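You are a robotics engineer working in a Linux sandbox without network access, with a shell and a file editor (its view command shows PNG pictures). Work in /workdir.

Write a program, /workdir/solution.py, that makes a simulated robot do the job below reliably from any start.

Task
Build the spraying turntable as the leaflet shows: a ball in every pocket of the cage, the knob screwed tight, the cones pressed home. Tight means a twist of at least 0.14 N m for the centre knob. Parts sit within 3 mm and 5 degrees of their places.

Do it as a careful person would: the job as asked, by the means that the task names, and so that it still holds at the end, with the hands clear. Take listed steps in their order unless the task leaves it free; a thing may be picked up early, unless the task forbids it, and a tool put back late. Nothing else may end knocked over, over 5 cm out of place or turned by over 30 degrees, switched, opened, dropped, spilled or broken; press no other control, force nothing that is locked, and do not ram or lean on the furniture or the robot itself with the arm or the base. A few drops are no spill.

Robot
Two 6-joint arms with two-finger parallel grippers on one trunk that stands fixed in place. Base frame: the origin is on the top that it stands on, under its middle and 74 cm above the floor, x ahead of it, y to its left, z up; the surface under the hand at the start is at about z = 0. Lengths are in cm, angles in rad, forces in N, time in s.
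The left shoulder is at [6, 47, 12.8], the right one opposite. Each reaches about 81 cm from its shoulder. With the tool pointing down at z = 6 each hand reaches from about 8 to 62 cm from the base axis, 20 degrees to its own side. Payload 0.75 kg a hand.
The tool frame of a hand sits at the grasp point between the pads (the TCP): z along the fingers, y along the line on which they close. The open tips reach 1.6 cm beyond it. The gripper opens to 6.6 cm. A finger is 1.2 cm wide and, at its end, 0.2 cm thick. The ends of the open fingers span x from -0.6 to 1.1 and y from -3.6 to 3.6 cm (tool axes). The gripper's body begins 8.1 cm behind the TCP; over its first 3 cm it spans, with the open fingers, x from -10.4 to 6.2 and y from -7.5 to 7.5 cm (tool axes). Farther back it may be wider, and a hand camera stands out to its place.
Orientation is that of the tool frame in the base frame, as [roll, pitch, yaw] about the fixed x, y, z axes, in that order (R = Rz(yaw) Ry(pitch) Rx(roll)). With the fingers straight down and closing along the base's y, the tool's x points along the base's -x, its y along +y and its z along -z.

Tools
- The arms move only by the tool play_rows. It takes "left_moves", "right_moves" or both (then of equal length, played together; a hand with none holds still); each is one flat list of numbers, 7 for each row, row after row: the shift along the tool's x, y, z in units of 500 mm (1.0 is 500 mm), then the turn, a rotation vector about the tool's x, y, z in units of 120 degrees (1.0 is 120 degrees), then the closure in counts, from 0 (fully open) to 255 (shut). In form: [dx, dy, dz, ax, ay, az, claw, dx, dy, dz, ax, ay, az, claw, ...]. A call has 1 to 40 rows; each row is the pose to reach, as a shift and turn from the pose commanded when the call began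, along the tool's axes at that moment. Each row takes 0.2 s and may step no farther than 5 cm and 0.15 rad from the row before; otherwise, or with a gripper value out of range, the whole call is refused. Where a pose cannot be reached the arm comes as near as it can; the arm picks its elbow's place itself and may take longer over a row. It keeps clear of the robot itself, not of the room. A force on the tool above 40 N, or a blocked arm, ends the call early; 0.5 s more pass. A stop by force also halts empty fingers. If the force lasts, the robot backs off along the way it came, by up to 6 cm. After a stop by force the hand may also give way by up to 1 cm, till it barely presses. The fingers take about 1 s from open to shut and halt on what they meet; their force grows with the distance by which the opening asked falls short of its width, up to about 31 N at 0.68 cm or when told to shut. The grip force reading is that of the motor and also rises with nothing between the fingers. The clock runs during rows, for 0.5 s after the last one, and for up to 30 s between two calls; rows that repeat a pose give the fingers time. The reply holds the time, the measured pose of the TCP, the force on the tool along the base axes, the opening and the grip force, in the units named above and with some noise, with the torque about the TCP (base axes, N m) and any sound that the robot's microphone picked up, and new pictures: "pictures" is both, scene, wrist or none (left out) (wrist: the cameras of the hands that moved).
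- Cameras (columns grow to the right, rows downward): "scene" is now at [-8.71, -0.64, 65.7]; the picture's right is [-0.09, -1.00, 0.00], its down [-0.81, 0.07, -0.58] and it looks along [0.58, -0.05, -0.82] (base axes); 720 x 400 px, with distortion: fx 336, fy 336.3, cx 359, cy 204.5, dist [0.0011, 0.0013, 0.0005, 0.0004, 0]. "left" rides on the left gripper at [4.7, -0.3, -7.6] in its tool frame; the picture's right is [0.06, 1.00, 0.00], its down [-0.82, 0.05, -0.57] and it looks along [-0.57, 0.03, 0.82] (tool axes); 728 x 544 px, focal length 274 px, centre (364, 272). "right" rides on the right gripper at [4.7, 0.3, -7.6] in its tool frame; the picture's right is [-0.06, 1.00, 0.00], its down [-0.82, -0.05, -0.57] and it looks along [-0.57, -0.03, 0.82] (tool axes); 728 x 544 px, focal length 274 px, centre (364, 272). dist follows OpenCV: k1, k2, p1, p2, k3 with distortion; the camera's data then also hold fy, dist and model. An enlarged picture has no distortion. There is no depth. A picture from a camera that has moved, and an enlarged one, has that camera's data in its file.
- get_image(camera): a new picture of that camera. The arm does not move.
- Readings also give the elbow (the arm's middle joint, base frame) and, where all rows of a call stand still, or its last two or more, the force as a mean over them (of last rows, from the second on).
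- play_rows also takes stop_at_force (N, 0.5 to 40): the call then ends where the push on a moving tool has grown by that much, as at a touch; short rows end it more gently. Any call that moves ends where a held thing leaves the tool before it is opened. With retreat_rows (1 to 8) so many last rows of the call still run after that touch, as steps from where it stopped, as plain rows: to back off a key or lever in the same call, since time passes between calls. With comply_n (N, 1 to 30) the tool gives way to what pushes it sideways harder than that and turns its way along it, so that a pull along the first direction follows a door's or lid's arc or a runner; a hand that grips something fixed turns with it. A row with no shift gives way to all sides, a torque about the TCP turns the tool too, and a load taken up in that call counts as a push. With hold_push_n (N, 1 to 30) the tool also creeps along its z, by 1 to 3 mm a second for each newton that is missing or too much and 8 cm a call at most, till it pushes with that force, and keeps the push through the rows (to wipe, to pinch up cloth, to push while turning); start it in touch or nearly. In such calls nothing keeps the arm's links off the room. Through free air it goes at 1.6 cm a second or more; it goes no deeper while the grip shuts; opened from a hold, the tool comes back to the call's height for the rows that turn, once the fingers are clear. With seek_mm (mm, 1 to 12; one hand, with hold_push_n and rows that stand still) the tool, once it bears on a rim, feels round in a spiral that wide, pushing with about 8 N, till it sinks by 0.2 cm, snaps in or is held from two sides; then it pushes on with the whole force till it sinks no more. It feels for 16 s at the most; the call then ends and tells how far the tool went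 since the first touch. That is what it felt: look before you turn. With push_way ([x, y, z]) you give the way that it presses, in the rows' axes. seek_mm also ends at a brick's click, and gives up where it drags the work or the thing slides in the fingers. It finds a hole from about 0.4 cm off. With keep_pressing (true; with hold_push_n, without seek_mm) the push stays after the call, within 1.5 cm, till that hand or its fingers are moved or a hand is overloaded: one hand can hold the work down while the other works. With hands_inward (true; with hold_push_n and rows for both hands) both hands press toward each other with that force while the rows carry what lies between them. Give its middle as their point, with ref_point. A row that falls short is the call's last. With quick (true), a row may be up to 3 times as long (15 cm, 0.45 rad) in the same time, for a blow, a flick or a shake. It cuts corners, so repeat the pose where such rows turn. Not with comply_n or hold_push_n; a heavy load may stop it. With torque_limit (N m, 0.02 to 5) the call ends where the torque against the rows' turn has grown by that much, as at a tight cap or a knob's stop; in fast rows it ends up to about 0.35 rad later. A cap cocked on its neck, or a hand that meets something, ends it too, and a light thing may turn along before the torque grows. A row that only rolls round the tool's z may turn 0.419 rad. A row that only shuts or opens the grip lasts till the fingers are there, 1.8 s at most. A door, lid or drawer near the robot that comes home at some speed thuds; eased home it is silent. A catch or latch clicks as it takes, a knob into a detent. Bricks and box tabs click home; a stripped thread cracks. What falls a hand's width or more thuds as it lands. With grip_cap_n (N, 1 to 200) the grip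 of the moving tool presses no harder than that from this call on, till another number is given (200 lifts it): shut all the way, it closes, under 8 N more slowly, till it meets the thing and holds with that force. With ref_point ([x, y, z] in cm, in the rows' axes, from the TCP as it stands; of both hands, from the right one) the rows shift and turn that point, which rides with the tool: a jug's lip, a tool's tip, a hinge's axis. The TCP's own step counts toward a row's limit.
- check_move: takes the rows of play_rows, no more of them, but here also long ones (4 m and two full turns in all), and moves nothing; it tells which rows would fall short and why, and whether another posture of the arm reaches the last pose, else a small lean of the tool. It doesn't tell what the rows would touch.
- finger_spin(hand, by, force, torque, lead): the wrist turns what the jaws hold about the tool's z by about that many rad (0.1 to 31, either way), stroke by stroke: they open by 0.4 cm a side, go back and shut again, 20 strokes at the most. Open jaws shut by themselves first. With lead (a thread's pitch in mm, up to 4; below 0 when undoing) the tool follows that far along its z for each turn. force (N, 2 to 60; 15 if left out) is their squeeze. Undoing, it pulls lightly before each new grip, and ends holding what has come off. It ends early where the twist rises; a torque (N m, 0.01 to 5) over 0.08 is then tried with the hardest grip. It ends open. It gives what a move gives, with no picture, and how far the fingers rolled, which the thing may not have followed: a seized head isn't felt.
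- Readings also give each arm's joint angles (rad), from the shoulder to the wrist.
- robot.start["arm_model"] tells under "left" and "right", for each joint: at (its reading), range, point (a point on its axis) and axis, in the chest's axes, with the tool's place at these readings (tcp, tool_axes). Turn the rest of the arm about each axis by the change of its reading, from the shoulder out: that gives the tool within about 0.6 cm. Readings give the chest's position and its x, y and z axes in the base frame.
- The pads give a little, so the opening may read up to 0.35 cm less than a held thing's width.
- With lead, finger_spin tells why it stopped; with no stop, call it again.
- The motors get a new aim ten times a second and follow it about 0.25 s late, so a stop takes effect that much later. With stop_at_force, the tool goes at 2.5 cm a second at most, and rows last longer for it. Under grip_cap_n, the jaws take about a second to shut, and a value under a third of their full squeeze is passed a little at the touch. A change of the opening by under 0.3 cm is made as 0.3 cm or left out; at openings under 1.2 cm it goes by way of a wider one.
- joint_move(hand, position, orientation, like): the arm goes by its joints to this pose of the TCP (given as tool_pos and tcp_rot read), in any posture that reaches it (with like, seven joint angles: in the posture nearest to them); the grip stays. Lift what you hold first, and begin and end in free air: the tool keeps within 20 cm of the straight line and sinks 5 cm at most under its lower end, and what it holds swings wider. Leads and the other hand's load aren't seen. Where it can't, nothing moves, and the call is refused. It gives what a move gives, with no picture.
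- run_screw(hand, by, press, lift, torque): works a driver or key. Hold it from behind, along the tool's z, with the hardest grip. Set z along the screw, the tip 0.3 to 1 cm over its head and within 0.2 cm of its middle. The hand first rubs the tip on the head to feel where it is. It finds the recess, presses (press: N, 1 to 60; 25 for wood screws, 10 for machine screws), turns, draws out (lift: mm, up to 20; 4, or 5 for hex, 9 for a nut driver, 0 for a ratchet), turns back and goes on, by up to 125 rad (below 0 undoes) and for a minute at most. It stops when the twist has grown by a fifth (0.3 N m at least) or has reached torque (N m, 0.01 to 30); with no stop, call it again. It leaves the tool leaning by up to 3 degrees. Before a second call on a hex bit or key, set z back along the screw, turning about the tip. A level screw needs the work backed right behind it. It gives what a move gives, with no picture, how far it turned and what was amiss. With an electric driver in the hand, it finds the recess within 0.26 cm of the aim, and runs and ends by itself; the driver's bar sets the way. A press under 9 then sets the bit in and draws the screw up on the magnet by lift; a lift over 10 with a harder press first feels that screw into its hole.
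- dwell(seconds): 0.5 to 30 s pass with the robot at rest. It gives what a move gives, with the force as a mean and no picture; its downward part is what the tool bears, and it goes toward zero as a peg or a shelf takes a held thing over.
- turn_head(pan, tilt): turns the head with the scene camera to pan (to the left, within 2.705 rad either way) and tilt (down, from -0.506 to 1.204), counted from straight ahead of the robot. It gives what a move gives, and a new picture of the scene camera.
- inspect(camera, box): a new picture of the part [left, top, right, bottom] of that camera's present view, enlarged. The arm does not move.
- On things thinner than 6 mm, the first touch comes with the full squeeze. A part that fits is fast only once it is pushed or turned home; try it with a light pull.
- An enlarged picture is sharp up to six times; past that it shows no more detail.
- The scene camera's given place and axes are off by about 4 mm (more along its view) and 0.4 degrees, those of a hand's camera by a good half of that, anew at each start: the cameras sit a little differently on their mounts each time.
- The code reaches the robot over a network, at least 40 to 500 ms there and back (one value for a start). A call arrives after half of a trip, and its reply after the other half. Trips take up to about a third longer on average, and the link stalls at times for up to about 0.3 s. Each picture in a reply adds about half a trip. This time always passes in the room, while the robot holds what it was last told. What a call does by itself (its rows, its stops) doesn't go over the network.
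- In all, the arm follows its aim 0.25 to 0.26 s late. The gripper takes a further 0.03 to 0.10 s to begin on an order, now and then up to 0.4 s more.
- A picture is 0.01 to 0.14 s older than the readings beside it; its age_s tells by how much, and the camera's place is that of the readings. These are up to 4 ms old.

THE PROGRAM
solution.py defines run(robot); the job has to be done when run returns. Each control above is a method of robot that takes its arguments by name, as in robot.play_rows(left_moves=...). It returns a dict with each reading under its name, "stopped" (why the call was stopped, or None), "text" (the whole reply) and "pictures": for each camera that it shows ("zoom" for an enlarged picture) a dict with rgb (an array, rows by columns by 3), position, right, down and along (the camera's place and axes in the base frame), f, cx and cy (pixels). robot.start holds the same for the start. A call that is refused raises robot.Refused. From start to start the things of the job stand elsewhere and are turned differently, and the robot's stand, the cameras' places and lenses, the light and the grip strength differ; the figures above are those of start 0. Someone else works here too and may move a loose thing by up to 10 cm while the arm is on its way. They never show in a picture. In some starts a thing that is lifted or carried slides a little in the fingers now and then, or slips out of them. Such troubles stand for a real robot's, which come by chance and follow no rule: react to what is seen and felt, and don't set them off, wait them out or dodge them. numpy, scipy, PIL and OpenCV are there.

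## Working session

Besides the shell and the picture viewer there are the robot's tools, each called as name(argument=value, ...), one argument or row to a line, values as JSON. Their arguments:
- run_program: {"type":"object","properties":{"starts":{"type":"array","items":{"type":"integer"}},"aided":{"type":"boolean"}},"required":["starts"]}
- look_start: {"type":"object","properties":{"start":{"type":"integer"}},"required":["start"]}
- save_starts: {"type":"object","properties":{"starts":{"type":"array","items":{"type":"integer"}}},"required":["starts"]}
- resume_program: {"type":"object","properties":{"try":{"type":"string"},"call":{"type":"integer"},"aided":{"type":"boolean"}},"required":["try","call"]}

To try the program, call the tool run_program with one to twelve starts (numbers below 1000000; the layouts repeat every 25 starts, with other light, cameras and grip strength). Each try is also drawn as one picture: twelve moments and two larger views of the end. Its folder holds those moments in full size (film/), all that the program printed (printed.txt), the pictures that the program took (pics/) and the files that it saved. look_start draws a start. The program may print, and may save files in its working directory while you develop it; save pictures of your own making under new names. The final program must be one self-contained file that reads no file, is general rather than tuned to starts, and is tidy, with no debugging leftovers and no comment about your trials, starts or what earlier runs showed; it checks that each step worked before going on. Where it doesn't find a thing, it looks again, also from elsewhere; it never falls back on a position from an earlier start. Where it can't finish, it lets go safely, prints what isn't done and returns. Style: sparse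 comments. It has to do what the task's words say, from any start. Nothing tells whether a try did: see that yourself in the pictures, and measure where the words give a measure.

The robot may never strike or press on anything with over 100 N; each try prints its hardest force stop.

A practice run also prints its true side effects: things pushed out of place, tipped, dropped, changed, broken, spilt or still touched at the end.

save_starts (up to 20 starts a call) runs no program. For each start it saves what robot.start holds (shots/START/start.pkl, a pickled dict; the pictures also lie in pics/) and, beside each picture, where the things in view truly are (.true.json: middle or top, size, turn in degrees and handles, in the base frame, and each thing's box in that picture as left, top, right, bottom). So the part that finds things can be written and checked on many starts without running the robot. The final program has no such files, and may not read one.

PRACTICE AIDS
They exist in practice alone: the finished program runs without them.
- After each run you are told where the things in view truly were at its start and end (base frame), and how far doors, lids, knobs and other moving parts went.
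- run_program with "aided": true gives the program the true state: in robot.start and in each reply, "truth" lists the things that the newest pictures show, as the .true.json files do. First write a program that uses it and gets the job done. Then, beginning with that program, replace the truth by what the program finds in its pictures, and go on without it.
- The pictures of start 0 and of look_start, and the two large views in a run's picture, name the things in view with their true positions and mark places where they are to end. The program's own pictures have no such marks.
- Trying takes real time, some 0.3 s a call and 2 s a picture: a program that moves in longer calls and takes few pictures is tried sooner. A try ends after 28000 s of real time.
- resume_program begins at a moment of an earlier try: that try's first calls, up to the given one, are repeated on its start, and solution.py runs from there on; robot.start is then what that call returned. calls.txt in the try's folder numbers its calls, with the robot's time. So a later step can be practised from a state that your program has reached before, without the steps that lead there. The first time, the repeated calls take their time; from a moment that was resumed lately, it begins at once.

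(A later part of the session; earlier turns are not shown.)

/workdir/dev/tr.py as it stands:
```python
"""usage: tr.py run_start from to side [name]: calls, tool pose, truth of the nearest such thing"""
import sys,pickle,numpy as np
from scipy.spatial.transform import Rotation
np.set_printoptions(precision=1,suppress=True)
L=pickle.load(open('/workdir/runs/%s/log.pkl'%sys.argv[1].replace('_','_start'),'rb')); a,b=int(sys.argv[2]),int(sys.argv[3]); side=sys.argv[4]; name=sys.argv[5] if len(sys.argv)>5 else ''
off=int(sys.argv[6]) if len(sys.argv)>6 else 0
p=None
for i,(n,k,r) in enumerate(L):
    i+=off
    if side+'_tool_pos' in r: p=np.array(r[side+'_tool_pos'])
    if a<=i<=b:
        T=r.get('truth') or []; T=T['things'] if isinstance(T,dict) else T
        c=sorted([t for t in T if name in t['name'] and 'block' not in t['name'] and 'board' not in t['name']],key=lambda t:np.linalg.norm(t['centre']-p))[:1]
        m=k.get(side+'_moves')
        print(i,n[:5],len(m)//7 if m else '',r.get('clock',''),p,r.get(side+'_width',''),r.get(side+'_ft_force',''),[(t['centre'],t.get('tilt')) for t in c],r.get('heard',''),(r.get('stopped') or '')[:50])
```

run_program(
  starts=[41,42,23,47,39,53,55,57,58,61,62,40],
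  aided=true,
)

```text
start 41: the program ran to its end; ended at 862 s after 561 calls; force stops 0; side effects: none; picture: runs/035_start41/film.png
truly, at the start (base frame, cm): ball cage middle [13.4, 18.1, 1.2], turned 48.0 degrees; turntable platter middle [31.8, -36.6, 1.4], turned -180.0 degrees; steel ball middle [18.7, -0.5, 1.3], turned -11.0 degrees; steel ball middle [32.0, 19.8, 1.3], turned 6.0 degrees; steel ball middle [55.2, 17.4, 1.3], turned -2.0 degrees; steel ball middle [49.2, -9.5, 1.3], turned -84.0 degrees; steel ball middle [47.0, 32.6, 1.3], turned -37.0 degrees; steel ball middle [46.4, -1.6, 1.3], turned -82.0 degrees; steel ball middle [45.6, -14.4, 1.3], turned 71.0 degrees; steel ball middle [32.5, 13.5, 1.3], turned 31.0 degrees; centre knob middle [46.0, -19.5, 0.9], turned 90.0 degrees; paint cone middle [55.6, -36.5, 1.3], turned -176.0 degrees; paint cone middle [50.9, -20.6, 1.3], turned -14.0 degrees; paint cone middle [55.6, -44.4, 1.3], turned 90.0 degrees; turntable base middle [32.0, -11.0, 3.8], turned -90.0 degrees; ball board middle [47.5, 13.0, 0.6], turned -90.0 degrees
truly, at the end (base frame, cm): ball cage middle [32.0, -10.9, 2.6], turned 45.0 degrees; turntable platter middle [32.0, -11.0, 5.3], turned -167.0 degrees; steel ball middle [31.9, -17.3, 2.7], turned -18.0 degrees; steel ball middle [32.1, -4.5, 2.7], turned -19.0 degrees; steel ball middle [36.6, -6.3, 2.7], turned -98.0 degrees; steel ball middle [27.3, -15.4, 2.7], turned 117.0 degrees; steel ball middle [36.5, -15.6, 2.7], turned -129.0 degrees; steel ball middle [38.4, -11.0, 2.7], turned 69.0 degrees; steel ball middle [25.5, -10.8, 2.7], turned 5.0 degrees; centre knob middle [32.0, -11.0, 7.6], turned -72.0 degrees; paint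 cone middle [26.2, -7.4, 7.6], turned 145.0 degrees; paint cone middle [37.8, -14.5, 7.6], turned -137.0 degrees; paint cone middle [28.5, -16.8, 7.6], turned -16.0 degrees; paint cone middle [35.6, -5.2, 7.6], turned 135.0 degrees; copper knob middle [44.0, 52.3, 2.2], turned 90.0 degrees; copper knob middle [44.0, 47.8, 2.2], turned 90.0 degrees
Setback: the right arm stopped in row 5 (right hand): the held thing left the tool; the commanded pose is now the measured one
Setback: the right arm stopped in row 5 (right hand): the held thing left the tool; the commanded pose is now the measured one
Setback: the cone is not where it was
The turntable is built.

start 42: the program ran to its end; ended at 913 s after 519 calls; force stops 0; side effects: none; picture: runs/035_start42/film.png
truly, at the start (base frame, cm): ball cage middle [18.4, 24.9, 1.2], turned 139.0 degrees; turntable platter middle [22.3, -25.9, 1.4], turned 79.0 degrees; steel ball middle [48.1, 36.8, 1.3], turned 44.0 degrees; steel ball middle [49.8, 20.7, 2.2], turned 104.0 degrees; steel ball middle [58.8, 26.8, 1.3], turned 40.0 degrees; steel ball middle [36.0, 15.7, 1.3], turned -87.0 degrees; steel ball middle [26.9, 20.6, 1.3], turned 176.0 degrees; steel ball middle [34.2, 28.4, 1.3], turned 1.0 degrees; steel ball middle [47.0, 27.2, 2.5], turned -66.0 degrees; steel ball middle [56.7, 36.5, 1.3], turned -4.0 degrees; centre knob middle [60.3, -27.9, 0.9], turned 109.0 degrees; paint cone middle [46.1, -3.9, 1.3], turned -34.0 degrees; paint cone middle [48.3, 2.1, 1.3], turned -7.0 degrees; paint cone middle [40.5, -43.5, 1.3], turned 102.0 degrees; paint cone middle [40.0, -31.9, 1.1], turned -7.0 degrees; copper knob middle [44.0, 53.3, 2.2], turned 90.0 degrees
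truly, at the end (base frame, cm): ball cage middle [32.0, -1.0, 2.6], turned -150.0 degrees; turntable platter middle [32.0, -1.0, 5.3], turned 19.0 degrees; centre knob middle [32.0, -1.0, 7.6], turned 40.0 degrees; paint cone middle [25.9, 2.0, 7.6], turned -125.0 degrees; paint cone middle [38.1, -3.9, 7.6], turned 99.0 degrees; paint cone middle [29.0, -7.1, 7.6], turned -13.0 degrees; paint cone middle [34.9, 5.2, 7.6], turned 168.0 degrees; copper knob middle [44.0, 53.3, 2.2], turned 90.0 degrees; black mini drawer middle [30.2, 56.6, 2.2], turned -95.0 degrees; copper knob middle [44.0, 57.8, 2.2], turned 90.0 degrees; copper knob middle [44.0, 62.3, 2.2], turned 90.0 degrees; knob block middle [44.0, 60.0, 0.8], turned -90.0 degrees; copper knob middle [44.0, 66.8, 2.2], turned 90.0 degrees; white mini drawer middle [30.2, 68.2, 2.2], turned -88.0 degrees; cone block middle [48.0, -26.0, 0.8], turned -90.0 degrees; chest frame middle [33.7, 84.0, 5.8], turned -90.0 degrees
The turntable is built.

start 23: the program ran to its end; ended at 929 s after 526 calls; force stops 0; side effects: none; picture: runs/035_start23/film.png
truly, at the start (base frame, cm): ball cage middle [14.4, 25.1, 1.2], turned 23.0 degrees; turntable platter middle [24.3, -34.1, 1.4], turned 75.0 degrees; steel ball middle [35.9, 13.6, 1.3], turned -109.0 degrees; steel ball middle [55.5, 35.7, 1.3], turned -86.0 degrees; steel ball middle [46.9, 8.5, 1.3], turned -119.0 degrees; steel ball middle [31.4, 30.9, 1.3], turned 7.0 degrees; steel ball middle [38.8, 42.9, 1.3], turned 81.0 degrees; steel ball middle [45.1, 31.2, 2.5], turned 132.0 degrees; steel ball middle [61.8, 24.2, 1.3], turned 13.0 degrees; steel ball middle [44.7, -6.7, 1.3], turned 108.0 degrees; paint cone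 middle [49.1, 1.0, 1.3], turned -33.0 degrees; paint cone middle [57.5, -27.6, 1.3], turned 85.0 degrees; paint cone middle [46.4, -40.7, 1.1], turned 148.0 degrees; turntable base middle [32.0, -1.0, 3.8], turned -90.0 degrees; ball board middle [47.5, 23.0, 0.6], turned -90.0 degrees; turntable leaflet middle [63.9, -1.0, 13.3], turned -90.0 degrees
truly, at the end (base frame, cm): ball cage middle [32.0, -1.0, 2.6], turned 110.0 degrees; turntable platter middle [32.0, -1.0, 5.3], turned 19.0 degrees; centre knob middle [32.0, -1.0, 7.6], turned 34.0 degrees; paint cone middle [38.1, -4.0, 7.6], turned 66.0 degrees; paint cone middle [35.0, 5.1, 7.6], turned -51.0 degrees; paint cone middle [25.9, 2.0, 7.6], turned 140.0 degrees; paint cone middle [28.9, -7.1, 7.6], turned -30.0 degrees; copper knob middle [44.0, 53.3, 2.2], turned 90.0 degrees; copper knob middle [44.0, 57.8, 2.2], turned 90.0 degrees; black mini drawer middle [30.2, 56.6, 2.2], turned -95.0 degrees; copper knob middle [44.0, 62.3, 2.2], turned 90.0 degrees; knob block middle [44.0, 60.0, 0.8], turned -90.0 degrees; copper knob middle [44.0, 66.8, 2.2], turned 90.0 degrees; white mini drawer middle [30.2, 68.2, 2.2], turned -88.0 degrees; cone block middle [48.0, -26.0, 0.8], turned -90.0 degrees; chest frame middle [33.7, 84.0, 5.8], turned -90.0 degrees
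The turntable is built.

start 47: the program ran to its end; ended at 867 s after 531 calls; force stops 0; side effects: none; picture: runs/035_start47/film.png
truly, at the start (base frame, cm): ball cage middle [20.1, 24.6, 1.2], turned -2.0 degrees; turntable platter middle [20.5, -24.8, 1.4], turned 95.0 degrees; steel ball middle [47.7, 40.4, 1.3], turned -143.0 degrees; steel ball middle [22.3, 39.9, 1.3], turned 162.0 degrees; steel ball middle [44.4, -4.0, 1.3], turned 178.0 degrees; steel ball middle [49.8, 20.7, 2.2], turned -165.0 degrees; steel ball middle [57.8, 24.7, 1.3], turned 136.0 degrees; steel ball middle [66.8, 25.3, 1.3], turned 167.0 degrees; steel ball middle [32.7, 30.9, 1.3], turned -94.0 degrees; steel ball middle [59.1, 35.7, 1.3], turned 69.0 degrees; centre knob middle [47.6, 9.1, 0.9], turned -115.0 degrees; paint cone middle [49.6, -45.0, 1.3], turned -103.0 degrees; paint cone middle [36.7, -23.6, 1.3], turned -166.0 degrees; paint cone middle [47.1, 2.4, 1.3], turned -39.0 degrees; paint cone middle [56.0, -28.1, 1.1], turned 127.0 degrees; turntable base middle [32.0, -1.0, 3.8], turned -90.0 degrees
truly, at the end (base frame, cm): ball cage middle [32.0, -1.0, 2.6], turned -74.0 degrees; turntable platter middle [32.0, -1.0, 5.3], turned 167.0 degrees; centre knob middle [32.0, -1.0, 7.6], turned 47.0 degrees; paint cone middle [35.6, -6.8, 7.6], turned -100.0 degrees; paint cone middle [26.2, -4.6, 7.6], turned 2.0 degrees; paint cone middle [37.8, 2.6, 7.6], turned -79.0 degrees; paint cone middle [28.4, 4.8, 7.6], turned -128.0 degrees; copper knob middle [44.0, 53.3, 2.2], turned 90.0 degrees; copper knob middle [44.0, 57.8, 2.2], turned 90.0 degrees; black mini drawer middle [30.1, 56.6, 2.2], turned -95.0 degrees; copper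 knob middle [44.0, 62.3, 2.2], turned 90.0 degrees; knob block middle [44.0, 60.0, 0.8], turned -90.0 degrees; copper knob middle [44.0, 66.8, 2.2], turned 90.0 degrees; white mini drawer middle [30.2, 68.2, 2.2], turned -88.0 degrees; cone block middle [48.0, -26.0, 0.8], turned -90.0 degrees; chest frame middle [33.6, 84.0, 5.8], turned -90.0 degrees
The turntable is built.

start 39: the program ran to its end; ended at 1058 s after 604 calls; force stops 0; side effects: none; picture: runs/035_start39/film.png
truly, at the start (base frame, cm): ball cage middle [25.4, 18.3, 1.2], turned -83.0 degrees; turntable platter middle [27.5, -43.4, 1.4], turned -69.0 degrees; steel ball middle [35.2, 18.1, 1.3], turned 139.0 degrees; steel ball middle [56.6, 13.9, 1.3], turned -99.0 degrees; steel ball middle [47.6, 4.7, 2.5], turned 21.0 degrees; steel ball middle [41.6, 32.5, 1.3], turned -148.0 degrees; steel ball middle [59.1, 23.7, 1.3], turned -13.0 degrees; steel ball middle [51.9, 19.4, 2.5], turned 45.0 degrees; steel ball middle [41.4, 37.5, 1.3], turned 169.0 degrees; steel ball middle [37.0, 3.1, 1.3], turned -2.0 degrees; centre knob middle [49.9, -3.1, 0.9], turned -148.0 degrees; paint cone middle [55.0, -40.9, 1.3], turned -134.0 degrees; paint cone middle [21.5, -26.7, 1.3], turned -87.0 degrees; paint cone middle [48.4, -12.1, 1.1], turned -31.0 degrees; paint cone middle [43.8, -53.9, 1.1], turned -92.0 degrees; turntable base middle [32.0, -11.0, 3.8], turned -90.0 degrees
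truly, at the end (base frame, cm): ball cage middle [32.0, -11.0, 2.6], turned -152.0 degrees; turntable platter middle [32.0, -11.0, 5.3], turned -68.0 degrees; steel ball middle [35.0, -16.7, 2.7], turned -100.0 degrees; steel ball middle [33.8, -4.8, 2.7], turned 27.0 degrees; centre knob middle [32.0, -11.0, 7.6], turned -98.0 degrees; paint cone middle [34.6, -4.7, 7.6], turned 141.0 degrees; paint cone middle [25.7, -8.3, 7.6], turned 116.0 degrees; paint cone middle [38.3, -13.6, 7.6], turned 10.0 degrees; paint cone middle [29.3, -17.2, 7.6], turned -167.0 degrees; copper knob middle [44.0, 52.3, 2.2], turned 90.0 degrees; copper knob middle [44.0, 47.8, 2.2], turned 90.0 degrees; copper knob middle [44.0, 56.8, 2.2], turned 90.0 degrees; black mini drawer middle [30.2, 46.6, 2.2], turned -95.0 degrees; copper knob middle [44.0, 43.3, 2.2], turned 90.0 degrees; white mini drawer middle [30.2, 58.2, 2.2], turned -88.0 degrees; knob block middle [44.0, 50.0, 0.8], turned -90.0 degrees
The turntable is built.

start 53: the program ran to its end; ended at 962 s after 510 calls; force stops 0; side effects: none; picture: runs/035_start53/film.png
truly, at the start (base frame, cm): ball cage middle [27.5, 22.7, 1.2], turned 68.0 degrees; turntable platter middle [22.8, -30.2, 1.4], turned -95.0 degrees; steel ball middle [47.1, 28.1, 2.2], turned 157.0 degrees; steel ball middle [53.9, 25.1, 1.3], turned -22.0 degrees; steel ball middle [33.1, 37.5, 1.3], turned 42.0 degrees; steel ball middle [45.4, 13.4, 2.5], turned -149.0 degrees; steel ball middle [43.4, 37.8, 1.3], turned -36.0 degrees; steel ball middle [50.9, 37.7, 1.3], turned 59.0 degrees; steel ball middle [63.0, 30.2, 1.3], turned 140.0 degrees; steel ball middle [49.1, 2.7, 1.3], turned 34.0 degrees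; centre knob middle [46.1, -12.3, 0.9], turned -90.0 degrees; paint cone middle [41.6, -23.5, 1.3], turned -120.0 degrees; paint cone middle [40.0, -31.5, 1.3], turned -145.0 degrees; paint cone middle [55.3, -26.2, 1.3], turned 72.0 degrees; paint cone middle [65.1, -32.2, 1.1], turned -91.0 degrees; turntable base middle [32.0, -1.0, 3.8], turned -90.0 degrees
truly, at the end (base frame, cm): ball cage middle [32.0, -1.0, 2.6], turned 4.0 degrees; turntable platter middle [32.0, -1.0, 5.3], turned -150.0 degrees; steel ball middle [27.7, -5.8, 2.7], turned 91.0 degrees; steel ball middle [25.6, -1.4, 2.7], turned -64.0 degrees; steel ball middle [32.4, -7.4, 2.7], turned 71.0 degrees; steel ball middle [36.8, -5.2, 2.7], turned 54.0 degrees; centre knob middle [32.0, -1.0, 7.6], turned 63.0 degrees; paint cone middle [33.8, 5.6, 7.6], turned -136.0 degrees; paint cone middle [25.5, 0.8, 7.6], turned -148.0 degrees; paint cone middle [38.6, -2.8, 7.6], turned -138.0 degrees; paint cone middle [30.2, -7.5, 7.6], turned 138.0 degrees; copper knob middle [44.0, 53.3, 2.2], turned 90.0 degrees; black mini drawer middle [30.2, 56.6, 2.2], turned -95.0 degrees; copper knob middle [44.0, 57.8, 2.2], turned 90.0 degrees; copper knob middle [44.0, 62.3, 2.2], turned 90.0 degrees; knob block middle [44.0, 60.0, 0.8], turned -90.0 degrees
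The turntable is built.

start 55: the program ran to its end; ended at 1010 s after 563 calls; force stops 0; side effects: none; picture: runs/035_start55/film.png
truly, at the start (base frame, cm): ball cage middle [25.1, 29.9, 1.2], turned -56.0 degrees; turntable platter middle [25.7, -25.8, 1.4], turned 78.0 degrees; steel ball middle [49.8, 16.1, 2.2], turned 158.0 degrees; steel ball middle [48.6, 24.5, 2.5], turned -87.0 degrees; steel ball middle [58.2, 30.6, 1.3], turned 138.0 degrees; steel ball middle [55.6, 25.7, 1.3], turned 79.0 degrees; steel ball middle [42.0, -14.4, 1.3], turned 161.0 degrees; steel ball middle [40.3, 40.7, 1.3], turned -76.0 degrees; steel ball middle [44.8, 6.0, 1.3], turned -161.0 degrees; steel ball middle [49.7, 8.4, 1.3], turned 41.0 degrees; centre knob middle [47.7, -10.0, 0.9], turned 76.0 degrees; paint cone middle [45.6, -2.8, 1.3], turned -51.0 degrees; paint cone middle [41.7, -30.5, 1.3], turned -16.0 degrees; paint cone middle [54.4, -31.2, 1.3], turned 107.0 degrees; paint cone middle [58.2, -40.7, 1.1], turned -130.0 degrees; turntable base middle [32.0, -1.0, 3.8], turned -90.0 degrees
truly, at the end (base frame, cm): ball cage middle [32.0, -1.0, 2.6], turned 0.0 degrees; turntable platter middle [32.0, -1.0, 5.3], turned 31.0 degrees; steel ball middle [25.6, -1.0, 2.7], turned 129.0 degrees; steel ball middle [32.0, 5.4, 2.7], turned -103.0 degrees; steel ball middle [36.6, 3.4, 2.7], turned 121.0 degrees; steel ball middle [27.6, -5.5, 2.7], turned -1.0 degrees; steel ball middle [36.6, -5.5, 2.7], turned 163.0 degrees; steel ball middle [38.5, -1.0, 2.7], turned 162.0 degrees; steel ball middle [32.1, -7.3, 2.7], turned -1.0 degrees; centre knob middle [32.0, -1.0, 7.6], turned -122.0 degrees; paint cone middle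 [30.3, -7.6, 7.6], turned 148.0 degrees; paint cone middle [33.7, 5.6, 7.6], turned 149.0 degrees; paint cone middle [38.6, -2.7, 7.6], turned -46.0 degrees; paint cone middle [25.5, 0.7, 7.6], turned -147.0 degrees; copper knob middle [44.0, 53.3, 2.2], turned 90.0 degrees; copper knob middle [44.0, 57.8, 2.2], turned 90.0 degrees
Setback: the cone is not where it was
The turntable is built.

start 57: the program ran to its end; ended at 861 s after 566 calls; force stops 0; side effects: none; picture: runs/035_start57/film.png
truly, at the start (base frame, cm): ball cage middle [17.3, 22.1, 1.2], turned 106.0 degrees; turntable platter middle [30.4, -30.6, 1.4], turned -127.0 degrees; steel ball middle [45.2, 29.9, 2.2], turned 90.0 degrees; steel ball middle [33.0, 40.2, 1.3], turned -51.0 degrees; steel ball middle [35.9, 12.6, 1.3], turned 113.0 degrees; steel ball middle [47.6, 3.0, 1.3], turned -73.0 degrees; steel ball middle [60.6, 34.0, 1.3], turned -121.0 degrees; steel ball middle [37.5, 32.7, 1.3], turned -82.0 degrees; steel ball middle [55.6, 29.0, 1.3], turned -80.0 degrees; steel ball middle [47.6, 8.9, 1.3], turned -155.0 degrees; centre knob middle [48.9, -3.3, 0.9], turned -83.0 degrees; paint cone middle [47.8, -11.3, 1.3], turned -171.0 degrees; paint cone middle [49.7, -22.4, 3.3], turned -94.0 degrees; paint cone middle [53.9, -43.7, 1.3], turned 93.0 degrees; turntable base middle [32.0, -1.0, 3.8], turned -90.0 degrees; ball board middle [47.5, 23.0, 0.6], turned -90.0 degrees
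truly, at the end (base frame, cm): ball cage middle [32.0, -1.0, 2.6], turned 179.0 degrees; turntable platter middle [32.0, -1.0, 5.3], turned -166.0 degrees; centre knob middle [32.0, -1.0, 7.6], turned -11.0 degrees; paint cone middle [37.8, -4.5, 7.6], turned -28.0 degrees; paint cone middle [35.6, 4.8, 7.6], turned -90.0 degrees; paint cone middle [26.2, 2.6, 7.6], turned 114.0 degrees; paint cone middle [28.5, -6.8, 7.6], turned 0.0 degrees; copper knob middle [44.0, 53.3, 2.2], turned 90.0 degrees; copper knob middle [44.0, 57.8, 2.2], turned 90.0 degrees; black mini drawer middle [30.2, 56.6, 2.2], turned -95.0 degrees; copper knob middle [44.0, 62.3, 2.2], turned 90.0 degrees; knob block middle [44.0, 60.0, 0.8], turned -90.0 degrees; copper knob middle [44.0, 66.8, 2.2], turned 90.0 degrees; white mini drawer middle [30.2, 68.2, 2.2], turned -88.0 degrees; cone block middle [49.4, -24.9, 0.8], turned -93.0 degrees; chest frame middle [33.7, 84.0, 5.8], turned -90.0 degrees
Setback: the cone is not between the fingers
The turntable is built.

start 58: the program ran to its end; ended at 788 s after 558 calls; force stops 0; side effects: none; picture: runs/035_start58/film.png
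truly, at the start (base frame, cm): ball cage middle [28.5, 23.4, 1.2], turned -91.0 degrees; turntable platter middle [27.1, -29.1, 1.4], turned 142.0 degrees; steel ball middle [57.3, 41.4, 1.3], turned -18.0 degrees; steel ball middle [30.4, 39.4, 1.3], turned -41.0 degrees; steel ball middle [44.9, 5.9, 1.3], turned -158.0 degrees; steel ball middle [35.3, 41.8, 1.3], turned -170.0 degrees; steel ball middle [40.1, 12.1, 1.3], turned 32.0 degrees; steel ball middle [41.3, 21.5, 1.3], turned -70.0 degrees; steel ball middle [43.9, 39.3, 1.3], turned 12.0 degrees; steel ball middle [57.7, 33.8, 1.3], turned -124.0 degrees; centre knob middle [44.7, -15.1, 0.9], turned -60.0 degrees; paint cone middle [46.1, -5.7, 1.3], turned -76.0 degrees; paint cone middle [46.8, -28.7, 3.3], turned -99.0 degrees; paint cone middle [46.0, -33.6, 3.3], turned -99.0 degrees; turntable base middle [32.0, -1.0, 3.8], turned -90.0 degrees; ball board middle [47.5, 23.0, 0.6], turned -90.0 degrees
truly, at the end (base frame, cm): ball cage middle [32.0, -1.0, 2.6], turned -46.0 degrees; turntable platter middle [32.0, -1.0, 5.3], turned -153.0 degrees; steel ball middle [36.5, -5.6, 2.7], turned -12.0 degrees; steel ball middle [38.4, -1.2, 2.7], turned -180.0 degrees; steel ball middle [27.4, -5.6, 2.7], turned -157.0 degrees; steel ball middle [27.5, 3.6, 2.7], turned 11.0 degrees; steel ball middle [31.9, -7.5, 2.7], turned -10.0 degrees; steel ball middle [25.5, -0.9, 2.7], turned -20.0 degrees; steel ball middle [36.8, 3.4, 2.7], turned -143.0 degrees; centre knob middle [32.0, -1.0, 7.6], turned 151.0 degrees; paint cone middle [34.1, 5.4, 7.6], turned 168.0 degrees; paint cone middle [29.9, -7.5, 7.6], turned -101.0 degrees; paint cone middle [38.5, -3.1, 7.6], turned -101.0 degrees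; paint cone middle [25.6, 1.1, 7.6], turned -139.0 degrees; copper knob middle [44.0, 53.3, 2.2], turned 90.0 degrees; copper knob middle [44.0, 57.8, 2.2], turned 90.0 degrees
Setback: the platter is not in the fingers
The turntable is built.

start 61: the program ran to its end; ended at 797 s after 534 calls; force stops 0; side effects: none; picture: runs/035_start61/film.png
truly, at the start (base frame, cm): ball cage middle [23.7, 30.5, 1.2], turned 147.0 degrees; turntable platter middle [19.8, -27.3, 1.4], turned -37.0 degrees; steel ball middle [39.6, 25.9, 1.3], turned 23.0 degrees; steel ball middle [51.7, 26.0, 2.5], turned -61.0 degrees; steel ball middle [57.4, 31.0, 1.3], turned 174.0 degrees; steel ball middle [34.1, 14.6, 1.3], turned 118.0 degrees; steel ball middle [43.7, 42.6, 1.3], turned -162.0 degrees; steel ball middle [44.9, 37.0, 1.3], turned 30.0 degrees; steel ball middle [44.4, 22.0, 2.5], turned 13.0 degrees; steel ball middle [38.7, 33.1, 1.3], turned 6.0 degrees; centre knob middle [49.7, 8.7, 0.9], turned -86.0 degrees; paint cone middle [47.7, -8.0, 1.3], turned 85.0 degrees; paint cone middle [55.8, -30.8, 1.3], turned -116.0 degrees; paint cone middle [47.7, -0.5, 1.3], turned 147.0 degrees; paint cone middle [38.2, -32.9, 1.1], turned 60.0 degrees; turntable base middle [32.0, -1.0, 3.8], turned -90.0 degrees
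truly, at the end (base frame, cm): ball cage middle [32.0, -0.9, 2.6], turned -150.0 degrees; turntable platter middle [32.0, -1.0, 5.3], turned -99.0 degrees; centre knob middle [32.0, -1.0, 7.6], turned 55.0 degrees; paint cone middle [36.1, -6.4, 7.6], turned 147.0 degrees; paint cone middle [26.6, -5.0, 7.6], turned 132.0 degrees; paint cone middle [28.0, 4.5, 7.6], turned 160.0 degrees; paint cone middle [37.5, 3.1, 7.6], turned -72.0 degrees; copper knob middle [44.0, 53.3, 2.2], turned 90.0 degrees; copper knob middle [44.0, 57.8, 2.2], turned 90.0 degrees; black mini drawer middle [30.1, 56.6, 2.2], turned -95.0 degrees; copper knob middle [44.0, 62.3, 2.2], turned 90.0 degrees; knob block middle [44.0, 60.0, 0.8], turned -90.0 degrees; copper knob middle [44.0, 66.8, 2.2], turned 90.0 degrees; white mini drawer middle [30.2, 68.2, 2.2], turned -88.0 degrees; cone block middle [48.0, -26.0, 0.8], turned -90.0 degrees; chest frame middle [33.6, 84.0, 5.8], turned -90.0 degrees
Setback: the cage is not in the fingers
The turntable is built.

start 62: the program ran to its end; ended at 986 s after 529 calls; force stops 0; side effects: none; picture: runs/035_start62/film.png
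truly, at the start (base frame, cm): ball cage middle [18.4, 21.7, 1.2], turned -11.0 degrees; turntable platter middle [25.0, -37.5, 1.4], turned 103.0 degrees; steel ball middle [40.2, 25.3, 2.2], turned 116.0 degrees; steel ball middle [54.7, 39.1, 1.3], turned 115.0 degrees; steel ball middle [44.5, 8.5, 1.3], turned -116.0 degrees; steel ball middle [27.2, 37.1, 1.3], turned -139.0 degrees; steel ball middle [31.4, 22.5, 1.3], turned 170.0 degrees; steel ball middle [38.8, 16.5, 2.5], turned 112.0 degrees; steel ball middle [54.4, 33.4, 1.3], turned -76.0 degrees; steel ball middle [42.7, 36.2, 1.3], turned 128.0 degrees; centre knob middle [43.2, 1.6, 0.9], turned 39.0 degrees; paint cone middle [42.7, -12.5, 1.3], turned 56.0 degrees; paint cone middle [44.2, -6.2, 1.3], turned -110.0 degrees; paint cone middle [61.5, -29.2, 1.1], turned 10.0 degrees; paint cone middle [32.8, -16.0, 1.1], turned 152.0 degrees; copper knob middle [39.0, 53.3, 2.2], turned 90.0 degrees
truly, at the end (base frame, cm): ball cage middle [27.0, -1.0, 2.6], turned -76.0 degrees; turntable platter middle [27.0, -1.0, 5.3], turned -154.0 degrees; centre knob middle [27.0, -1.0, 7.6], turned 180.0 degrees; paint cone middle [33.4, -3.3, 7.6], turned -50.0 degrees; paint cone middle [24.8, -7.4, 7.6], turned -4.0 degrees; paint cone middle [20.7, 1.2, 7.6], turned 96.0 degrees; paint cone middle [29.3, 5.4, 7.6], turned -165.0 degrees; copper knob middle [39.0, 53.3, 2.2], turned 90.0 degrees; copper knob middle [39.0, 57.8, 2.2], turned 90.0 degrees; copper knob middle [39.0, 62.3, 2.2], turned 90.0 degrees; knob block middle [39.0, 60.0, 0.8], turned -90.0 degrees; black mini drawer middle [25.2, 56.6, 2.2], turned -95.0 degrees; copper knob middle [39.0, 66.8, 2.2], turned 90.0 degrees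; white mini drawer middle [25.2, 68.2, 2.2], turned -88.0 degrees; cone block middle [43.0, -26.0, 0.8], turned -90.0 degrees; ball board middle [42.5, 23.0, 0.6], turned -90.0 degrees
Setback: the knob is not where it was
The turntable is built.

start 40: the program ran to its end; ended at 851 s after 514 calls; force stops 0; side effects: none; picture: runs/035_start40/film.png
truly, at the start (base frame, cm): ball cage middle [26.0, 27.8, 1.2], turned 12.0 degrees; turntable platter middle [23.9, -29.2, 1.4], turned -161.0 degrees; steel ball middle [46.6, 35.3, 1.3], turned 141.0 degrees; steel ball middle [51.2, 11.0, 1.3], turned 17.0 degrees; steel ball middle [46.7, 19.3, 2.5], turned 83.0 degrees; steel ball middle [58.6, 39.1, 1.3], turned -131.0 degrees; steel ball middle [46.3, 10.8, 1.3], turned -174.0 degrees; steel ball middle [58.0, 31.7, 1.3], turned -129.0 degrees; steel ball middle [48.8, -13.4, 1.3], turned 153.0 degrees; steel ball middle [49.2, 3.4, 1.3], turned -159.0 degrees; centre knob middle [63.6, -24.7, 0.9], turned 10.0 degrees; paint cone middle [43.6, -19.9, 3.3], turned -77.0 degrees; paint cone middle [48.5, -2.8, 1.3], turned 4.0 degrees; paint cone middle [54.8, -24.1, 1.3], turned 167.0 degrees; paint cone middle [65.9, -32.8, 1.3], turned -100.0 degrees; turntable base middle [32.0, -1.0, 3.8], turned -90.0 degrees
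truly, at the end (base frame, cm): ball cage middle [32.0, -1.0, 2.6], turned 45.0 degrees; turntable platter middle [32.0, -1.0, 5.3], turned -74.0 degrees; steel ball middle [32.0, -7.4, 2.7], turned -28.0 degrees; steel ball middle [38.4, -0.9, 2.7], turned -174.0 degrees; steel ball middle [36.6, -5.5, 2.7], turned 155.0 degrees; steel ball middle [27.6, -5.5, 2.7], turned -158.0 degrees; centre knob middle [32.0, -1.0, 7.6], turned -62.0 degrees; paint cone middle [28.7, -7.0, 7.6], turned -58.0 degrees; paint cone middle [35.3, 5.0, 7.6], turned -11.0 degrees; paint cone middle [38.0, -4.3, 7.6], turned -29.0 degrees; paint cone middle [26.1, 2.3, 7.6], turned 150.0 degrees; copper knob middle [44.0, 53.3, 2.2], turned 90.0 degrees; copper knob middle [44.0, 57.8, 2.2], turned 90.0 degrees; black mini drawer middle [30.2, 56.6, 2.2], turned -95.0 degrees; copper knob middle [44.0, 62.3, 2.2], turned 90.0 degrees; knob block middle [44.0, 60.0, 0.8], turned -90.0 degrees
Setback: the cage is not where it was
The turntable is built.
```

```bash
cd /workdir; cat dev/sumr.py | head -30; python3 dev/sumr.py 035 | cut -c1-900; grep -H SLID runs/035_*/log.txt
```

```text
"""usage: sumr.py NNN: notable things in the logs of a batch"""
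import sys,glob,re,numpy as np
def nums(s): return [float(x) for x in re.findall(r'-?\d+\.?\d*(?:e-?\d+)?',s)]
for d in sorted(glob.glob('/workdir/runs/%s*'%sys.argv[1])):
    L=open(d+'/log.txt').read().splitlines(); print('==',d.split('/')[-1],L[-1])
    ent=0; tw=[]; run=[]; pr=[]
    for i,l in enumerate(L):
        w=l.split(); n=w[0]; l=re.sub(r' +',' ',l)
        if w[1]=='aim':
            sh,hand,stack,grip=[np.array(nums(x)) for x in re.findall(r'\[(.*?)\]',l)]
            if abs(grip[:3]).max()>2.5 or abs(grip[3:]).max()>3 or abs(stack[:3]).max()>1.5 or abs(hand[:3]).max()>2.5 or sh[2]<0.3 and len(sh)>3: print('  ',l[:200])
        elif w[1]=='SETBACK': print('  ',l[:150])
        elif w[1]=='search': print('  ',l[:100])
        elif w[1]=='plan' and float(w[3])>8: print('  ',l[:110])
        elif w[1]=='carry' and float(w[2])>8: print('  ',l[:110])
        elif w[1]=='come' and float(w[3])>8: print('  ',l[:110])
        elif w[1]=='route' and float(re.findall(r'\] (\S+) \[',l)[0])>25: print('  ',l[:110])
        elif w[1]=='twist': tw.append(w[3])
        elif w[1]=='running': run.append(w[2])
        elif w[1]=='press' and 'snap' in l: pr.append(w[2])
        elif w[1]=='ball' and w[2]=='down' and abs(np.array(nums(l)[1:])).max()>2.5: print('  ',l)
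        elif w[1]=='ball' and w[2]=='seen' and (float(w[3])<0.47 or abs(np.array(nums(l)[3:])).max()>0.7): print('  ',l)
        elif w[2:3]==['seen'] and w[1]!='ball' and (float(w[3])<0.6 or abs(np.array(nums(l)[2:5])).max()>0.7): print('  ',l)
        elif w[1]=='grip' and abs(nums(l)[3])>0.3: print('  ',l)
    print('   aims',sum(l.split()[1]=='aim' for l in L),'running',' '.join(run),'| twist',' '.join(tw),'| snaps',' '.join(pr))
    print('   last seats',[ (l.split()[4], nums(l)[5]) for l in L if l.split()[1]=='seat'][-5:])
== 035_start23 526 end real 1026.98
   157 ball down [ 0.13 -0.79 -3.13]
   388 cone seen 0.89 [ 1.54 -0.81 -0.09] [-0.49 -0.87 0. ] [-0.5 -0.87 0. ]
   434 cone seen 0.97 [0.62 0.58 0.77] [ 0.81 0.45 -0.38] [0.87 0.5 0. ]
   469 plan cone 12.98 right [ 63.92 -38.39 1.3 ] lean 1.57 [14.9 4.09 1.3 ]
   485 cone seen 0.99 [-0.71 0.23 -0.06] [0.52 0.86 0. ] [0.5 0.87 0. ]
   aims 15 running 0.06 -0.01 0.05 -0.00 0.06 0.02 | twist 0.06 0.13 0.20 0.19 0.25 0.29 | snaps 18 12 18 15
   last seats [('0.97', -0.28), ('0.95', 0.34), ('1.00', -0.43), ('0.93', -0.86), ('1.00', -1.11)]
== 035_start39 604 end real 1200.68
   112 aim [0.45 0.83 0.93] hand [ 0.55 -0.27 0.06 0.03 0.07 -0.1 ] stack [ 0.09 0.09 -0.16 -0.04 0.03 -0.04] grip [-1.42 -0.01 4.3 0. -0. 0. ]
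   156 carry 9.20 1 [ 0.41 -0.24 -0.88]
   165 plan ball 8.90 left [41.13 37.25 1.25] lean 0.00 False
   171 carry 8.89 1 [ 0.59 -0.35 -0.73]
   529 aim [0.56 0.61 0.74 0.25 0.01 0.58 0.54 1. ] hand [ 0.64 -0.68 0.34 0.12 0.12 0.12] stack [-0.1 -0.05 0.1 -0.01 -0.08 -0.02] grip [-3.06 -0.16 -1.8 -0.6 -0.61 -0.76]
   553 search cone right 44.23 -14.78 [array([ 46.02, -11.26, 2.15])]
   aims 22 running 0.04 0.03 0.08 0.04 0.00 0.01 | twist 0.06 0.13 0.16 0.15 0.18 0.22 0.20 0.33 | snaps 15 15 15 15
   last seats [('0.99', -0.11), ('1.00', 0.07), ('1.00', -0.29), ('0.96', -1.1), ('0.97', -0.63)]
== 035_start40 514 end real 944.00
   44 cage seen 0.18 [1.05 0.78 0.07] [ 0. -0.01 1. ] [0. 0. 1.]
   44 SETBACK the cage is not where it was 
   167 aim [0.46 0.42 0.91] hand [ 0.4 -0.64 -0.21 0.04 0.21 0. ] stack [ 0.09 -0.06 -0.21 -0.03 0.02 -0.02] grip [-1.43 0.21 -2.77 -0. -0. -0. ]
   169 ball down [-0.42 -0.29 -3.23]
   242 knob seen 0.43 [-0.1 0.07 0. ] [0. 0. 1.] [0. 0. 1.]
   468 cone seen 0.93 [-0.82 0.86 0.8 ] [-0.92 -0.11 -0.38] [-1. 0. 0.]
   aims 15 running -0.01 0.04 0.04 0.06 -0.01 0.06 | twist 0.08 0.14 0.23 0.29 | snaps 18 15 12 18
   last seats [('0.95', -0.58), ('1.00', -0.12), ('0.97', -0.92), ('1.00', -0.74), ('1.00', 0.14)]
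== 035_start41 561 end real 975.05
   114 ball down [-0.72 -1.05 -2.63]
   205 SETBACK the right arm stopped in row 5 (right hand): the held thing left the tool; the commanded pose is now the measured one 
   225 SETBACK the right arm stopped in row 5 (right hand): the held thing left the tool; the commanded pose is now the measured one 
   453 cone seen 0.26 [0.08 0.49 0.85] [ 0.76 -0.52 -0.38] [ 0.97 -0.24 0. ]
   453 SETBACK the cone is not where it was 
   463 plan cone 17.09 right [ 58.2 -36.51 1.3 ] lean 1.10 False
   502 search cone right 44.28 -14.77 [array([ 38.79, -18.99, 2.16])]
   515 cone seen 0.93 [ 0.67 -0.41 0.72] [ 0.79 -0.48 -0.38] [ 0.87 -0.5 0. ]
   aims 15 running 0.08 0.02 0.05 0.04 -0.02 0.02 | twist 0.15 0.17 0.18 0.18 0.22 0.16 0.20 0.20 0.28 0.25 | snaps 12 12 15 18
   last seats [('0.97', -0.25), ('1.00', 0.11), ('1.00', 0.42), ('1.00', -1.03), ('1.00', -0.49)]
== 035_start42 519 end real 1008.62
   157 ball down [-1.45 1.59 -3.68]
   182 carry 9.28 0 [ 0.06 -0.24 -0.97]
   187 ball down [-1.91 1.44 -2.73]
   467 plan cone 12.73 right [44.27 -2.84 1.3 ] lean 1.57 [ 16. -16.2 1.3]
   482 cone seen 1.00 [ 1.13 -0.3 -0.05] [-0.04 1. 0. ] [0. 1. 0.]
   aims 15 running 0.03 0.05 0.03 0.05 0.04 0.04 | twist 0.13 0.20 0.16 0.20 0.19 0.18 0.22 0.47 | snaps 12 12 12 12
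   last seats [('0.94', -0.49), ('1.00', 0.25), ('1.00', 0.77), ('1.00', -0.96), ('1.00', -0.61)]
== 035_start47 531 end real 989.15
   91 ball down [-0.14 0.03 3.02]
   178 ball down [-0.68 1.04 -3.87]
   429 cone seen 0.98 [-0.2 -1.13 0.72] [ 0.58 -0.72 -0.38] [ 0.5 -0.87 0. ]
   465 plan cone 18.46 left [45. 4.13 1.3 ] lean 1.90 [14.9 -6.09 1.3 ]
   484 cone seen 0.96 [ 0.79 -0.46 0.75] [ 0.46 -0.8 -0.38] [ 0.5 -0.87 0. ]
   aims 15 running -0.01 0.03 0.02 0.05 0.01 -0.02 | twist 0.13 0.16 0.14 0.15 0.15 0.21 0.24 0.27 | snaps 12 12 15 18
   last seats [('0.92', -0.75), ('1.00', 0.11), ('1.00', -0.92), ('0.97', -1.05), ('0.96', 0.24)]
== 035_start53 510 end real 1090.31
   75 ball seen 0.6014361 0.51 [-1.03 -0.42 -0. ]
   82 aim [0.52 0.83 0.93] hand [-0.15 -0.57 0.2 0.02 0.2 -0.01] stack [ 0. 0.02 -0.05 -0.05 -0.04 -0.01] grip [-0.96 0.23 -2.82 0. -0. 0. ]
   152 aim [0.4 0.37 0.84] hand [ 0.94 -0.72 0.14 -0.04 0.12 -0.13] stack [-0.01 -0.06 0.03 -0.02 -0.02 -0.33] grip [-2.65 0.22 -0.54 0. -0. 0. ]
   393 cone seen 1.00 [ 0.57 -0.39 -0.81] [-0.82 -0.57 0. ] [-0.52 -0.76 -0.38]
   aims 16 running -0.03 0.01 0.04 0.05 0.03 0.02 | twist 0.14 0.19 0.22 0.23 0.23 0.18 0.28 0.27 | snaps 15 15 18 12
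   last seats [('0.97', -0.69), ('1.00', 0.16), ('1.00', -0.62), ('1.00', -1.18), ('1.00', -0.83)]
== 035_start55 563 end real 1187.44
   142 ball down [-1.14 1.13 -2.56]
   345 cone seen 0.13 [-3.55 0.55 0.86] [ 0.82 -0.43 -0.38] [ 0.96 -0.27 0. ]
   345 SETBACK the cone is not where it was 
   aims 20 running 0.05 0.03 0.07 0.07 0.03 0.01 | twist 0.13 0.11 0.12 0.13 0.16 0.22 0.26 0.18 0.22 0.27 | snaps 15 15 12 12
   last seats [('0.94', -0.81), ('1.00', 0.39), ('1.00', -0.82), ('0.97', -0.92), ('1.00', -0.74)]
== 035_start57 566 end real 1015.62
   82 aim [0.55 0.89 0.86] hand [ 0.08 0.08 0.89 -0.04 0.21 0.06] stack [-0. -0.05 -0.09 0.1 0.06 0. ] grip [ 3.33 -0.09 -1.87 0. 0. 0. ]
   361 aim [0.43 0.84 0.75 0.04] hand [-0.14 0.8 0.02 0.09 0.01 0.11] stack [-0.18 -0.08 0.25 0.01 -0.12 0.01] grip [-2.55 -0.22 0.41 -0.2 1.63 0. ]
   377 SETBACK the cone is not between the fingers 
   502 search cone left 44.87 -1.33 [array([38.67, 11.38, 2.16])]
   aims 17 running 0.01 0.01 0.03 0.02 0.04 -0.00 | twist 0.11 0.20 0.21 0.24 0.23 0.25 | snaps 18 15 15 15
   last seats [('0.96', -0.54), ('1.00', 0.04), ('1.00', 0.21), ('1.00', -1.09), ('1.00', -0.83)]
== 035_start58 558 end real 1034.26
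   83 ball down [-1.44 0.53 -5.51]
   199 SETBACK the platter is not in the fingers 
   251 aim [0.56 0.64 0.82 0.71] hand [ 0.15 -0.14 -0.53 -0.12 0.05 -0.17] stack [-0.05 0.14 0.35 -0.08 0.04 -0.06] grip [-1.41 0.09 -2.6 0.02 -1.52 -0. ]
   aims 22 running 0.05 0.05 0.02 0.00 0.05 0.04 | twist 0.12 0.19 0.20 0.20 0.24 0.29 | snaps 15 18 12 15
   last seats [('0.97', -0.5), ('1.00', -0.35), ('0.96', -0.71), ('1.00', -0.57), ('1.00', 0.1)]
== 035_start61 534 end real 953.61
   47 SETBACK the cage is not in the fingers 
   158 ball down [ 2.59 0.04 -1.38]
   201 ball down [-1.75 0.09 -2.95]
   441 plan cone 8.59 left [49.72 -2.34 1.3 ] lean 1.10 False
   475 plan cone 8.61 left [ 47.17 -11.06 1.3 ] lean 0.70 False
   487 aim [0.34 0.44 0.88 0. 0.73 0. 0. 0.8 0. 0.56] hand [ 1.28 0.43 -0.4 0.03 -0.13 -0.09] stack [-0. 0.02 0.1 0.07 0.03 -0.04] grip [-2.9 -0.26 -0.58 0.12 -1.82 0.1 ]
   aims 16 running 0.05 0.04 0.03 0.08 0.04 0.04 | twist 0.08 0.06 0.11 0.16 0.14 0.14 0.17 0.20 0.23 0.22 0.27 | snaps 15 18 15 15
   last seats [('0.90', -0.19), ('1.00', -0.12), ('1.00', -0.06), ('1.00', -0.73), ('1.00', -0.95)]
== 035_start62 529 end real 1084.04
   227 knob seen 0.18 [ 0.01 -1. 0.01] [0. 0. 1.] [0. 0. 1.]
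   227 SETBACK the knob is not where it was 
   390 plan cone 8.19 right [ 41.11 -14.61 1.3 ] lean 1.27 False
   436 cone seen 0.99 [-0.45 -0.75 -0.09] [ 0.87 -0.49 0. ] [ 0.87 -0.5 0. ]
   470 plan cone 26.94 right [ 59.06 -29.54 2.15] lean 1.90 [18.2 14. 1.3]
   477 carry 8.03 0 [-0.32 0.24 -0.92]
   486 cone seen 0.97 [-0.97 -0.48 0.75] [-0.91 0.14 -0.38] [-1. 0. 0.]
   aims 15 running 0.03 0.06 0.01 0.04 0.06 0.06 | twist 0.13 0.08 0.14 0.14 0.16 0.17 0.21 0.21 0.19 0.20 0.32 | snaps 18 18 15 15
   last seats [('0.91', -1.08), ('1.00', -0.21), ('0.95', -0.28), ('1.00', -0.6), ('1.00', 0.08)]
runs/035_start58/log.txt:81 SLID 0.30 0.56 [-0.68 0.23 -5.35 0. 0. -0. ]
```

```bash
cd /workdir && echo 41; python3 dev/tr.py 035_41 201 206 right "platter" | cut -c1-170; python3 dev/tr.py 035_41 222 226 right "platter" | cut -c1-170; echo 58; python3 dev/tr.py 035_58 196 200 right "platter" | cut -c1-170;  python3 dev/tr.py 035_58 196 200 left "platter" | cut -c1-170 | tail -1; python3 dev/tr.py 035_58 76 86 left "steel ball" | cut -c1-170; echo 61; python3 dev/tr.py 035_61 44 48 left "cage" | cut -c1-170
```

```text
41
201 get_i   [ 32.1 -36.6   8.1]   [([31.8, -36.6, 1.4], 0)]  
202 play_ 4 305.0 [ 32.  -36.7   3.9] 5.64 [0.9, 1.1, 3.5] [([31.8, -36.6, 1.4], 0)]  
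203 play_ 3 306.2 [ 32.2 -36.8   2.7] 5.64 [1.3, 1.3, 4.3] [([31.8, -36.6, 1.4], 0)]  
204 play_ 1 308.0 [ 32.1 -36.8   2.5] 3.96 [3.7, 2.9, 3.2] [([31.8, -36.7, 1.4], 0)]  
205 play_ 5 310.0 [ 32.1 -36.9   6.2] 0.0 [-2.0, -0.2, -0.4] [([31.8, -36.8, 1.4], 0)]  stopped in row 5 (right hand): the held thing left
206 play_ 2 311.1 [ 32.3 -36.9   6.6] 0.0 [1.2, 0.7, -4.6] [([31.8, -36.8, 1.4], 0)]  
222 play_ 3 335.2 [ 32.  -36.8   2.7] 5.67 [1.7, 0.4, 4.8] [([31.8, -36.8, 1.4], 0)]  
223 play_ 1 337.0 [ 32.  -36.8   2.6] 3.94 [1.6, 1.3, 4.4] [([31.9, -36.9, 1.4], 0)]  
224 play_ 5 338.6 [ 32.  -36.9   6.1] 3.94 [-0.1, -0.1, -9.0] [([31.8, -36.8, 4.9], 0)]  
225 play_ 10 340.8 [ 34.8 -26.5  11.9] 0.0 [-1.2, 0.4, 0.2] [([33.3, -33.0, 1.4], 0)]  stopped in row 5 (right hand): the held thing left
226 play_ 2 341.8 [ 34.9 -26.5  11.9] 0.0 [-3.3, -1.4, -0.1] [([33.3, -33.0, 1.4], 0)]  
58
196 get_i   [ 26.9 -28.9   8.9]   [([27.1, -29.1, 1.4], 0)]  
197 play_ 5 287.3 [ 26.9 -29.1   3.7] 5.59 [0.7, 0.2, 3.7] [([21.8, -25.6, 1.4], 0)]  
198 play_ 3 288.4 [ 27.  -29.2   2.8] 5.59 [0.1, 1.1, 3.6] [([21.8, -25.6, 1.4], 0)]  
199 play_ 1 290.2 [ 27.1 -29.2   2.7] 0.0 [0.5, 0.9, 3.2] [([21.8, -25.6, 1.4], 0)]  
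200 play_ 2 291.1 [ 27.1 -29.2   2.7] 0.0 [-2.3, -1.8, 6.1] [([21.8, -25.6, 1.4], 0)]  
200 play_  291.1 [36.5 49.6 32.3] 3.64 [4.3, 1.1, 1.1] [([21.8, -25.6, 1.4], 0)]  
76 play_ 2 123.9 [45.1  4.8  2.2] 4.3 [-10.5, 11.5, -0.5] [([44.9, 5.9, 1.3], 0)]  
77 play_ 1 125.1 [45.   4.8  2.2] 2.35 [0.3, -0.8, 3.9] [([44.7, 5.6, 1.3], 13)]  
78 play_ 6 126.8 [45.   4.8  5.3] 2.35 [2.6, -1.6, -5.9] [([44.6, 5.7, 4.4], 13)]  
79 play_ 5 128.4 [38.3 -1.8  6.4] 2.35 [2.0, -3.0, 3.1] [([38.1, -0.8, 5.5], 13)]  
80 inspe   [38.3 -1.8  6.4]   [([38.1, -0.8, 5.5], 13)]  
81 get_i   [38.3 -1.8  6.4]   [([38.1, -0.8, 5.5], 13)]  
82 play_ 3 130.2 [38.6 -1.7  5.5] 2.35 [6.8, -11.8, -1.1] [([38.4, -0.7, 4.5], 13)]  
83 play_ 4 131.5 [38.6 -1.8  5.1] 2.35 [6.3, -8.1, 1.1] [([38.4, -0.8, 4.2], 13)]  
84 play_ 1 132.5 [38.6 -1.8  5.1] 3.64 [2.7, -2.9, 0.6] [([38.4, -1.1, 2.7], 29)]  
85 play_ 5 134.0 [38.5 -1.7  9.7] 3.64 [-7.2, 10.6, -1.1] [([38.4, -1.1, 2.7], 29)]  
86 play_ 15 137.8 [57.8 33.9  7.6] 4.35 [-10.5, 2.5, -0.5] [([57.7, 33.8, 1.3], 0)]  
61
44 get_i   [23.9 30.4  8.8]   [([23.4, 29.9, 1.2], 0)]  
45 play_ 5 88.1 [23.7 30.7  3.7] 5.61 [0.4, -0.2, 3.6] [([20.4, 25.4, 1.2], 0)]  
46 play_ 3 89.3 [23.7 30.7  2.7] 5.61 [0.9, -0.8, 3.7] [([20.4, 25.4, 1.2], 0)]  
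47 play_ 1 90.7 [23.8 30.8  2.6] 0.0 [1.7, -1.0, 2.5] [([20.4, 25.4, 1.2], 0)]  
48 play_ 2 91.7 [23.7 30.9  2.4] 0.0 [-0.7, 0.5, 2.7] [([20.4, 25.4, 1.2], 0)]  
```

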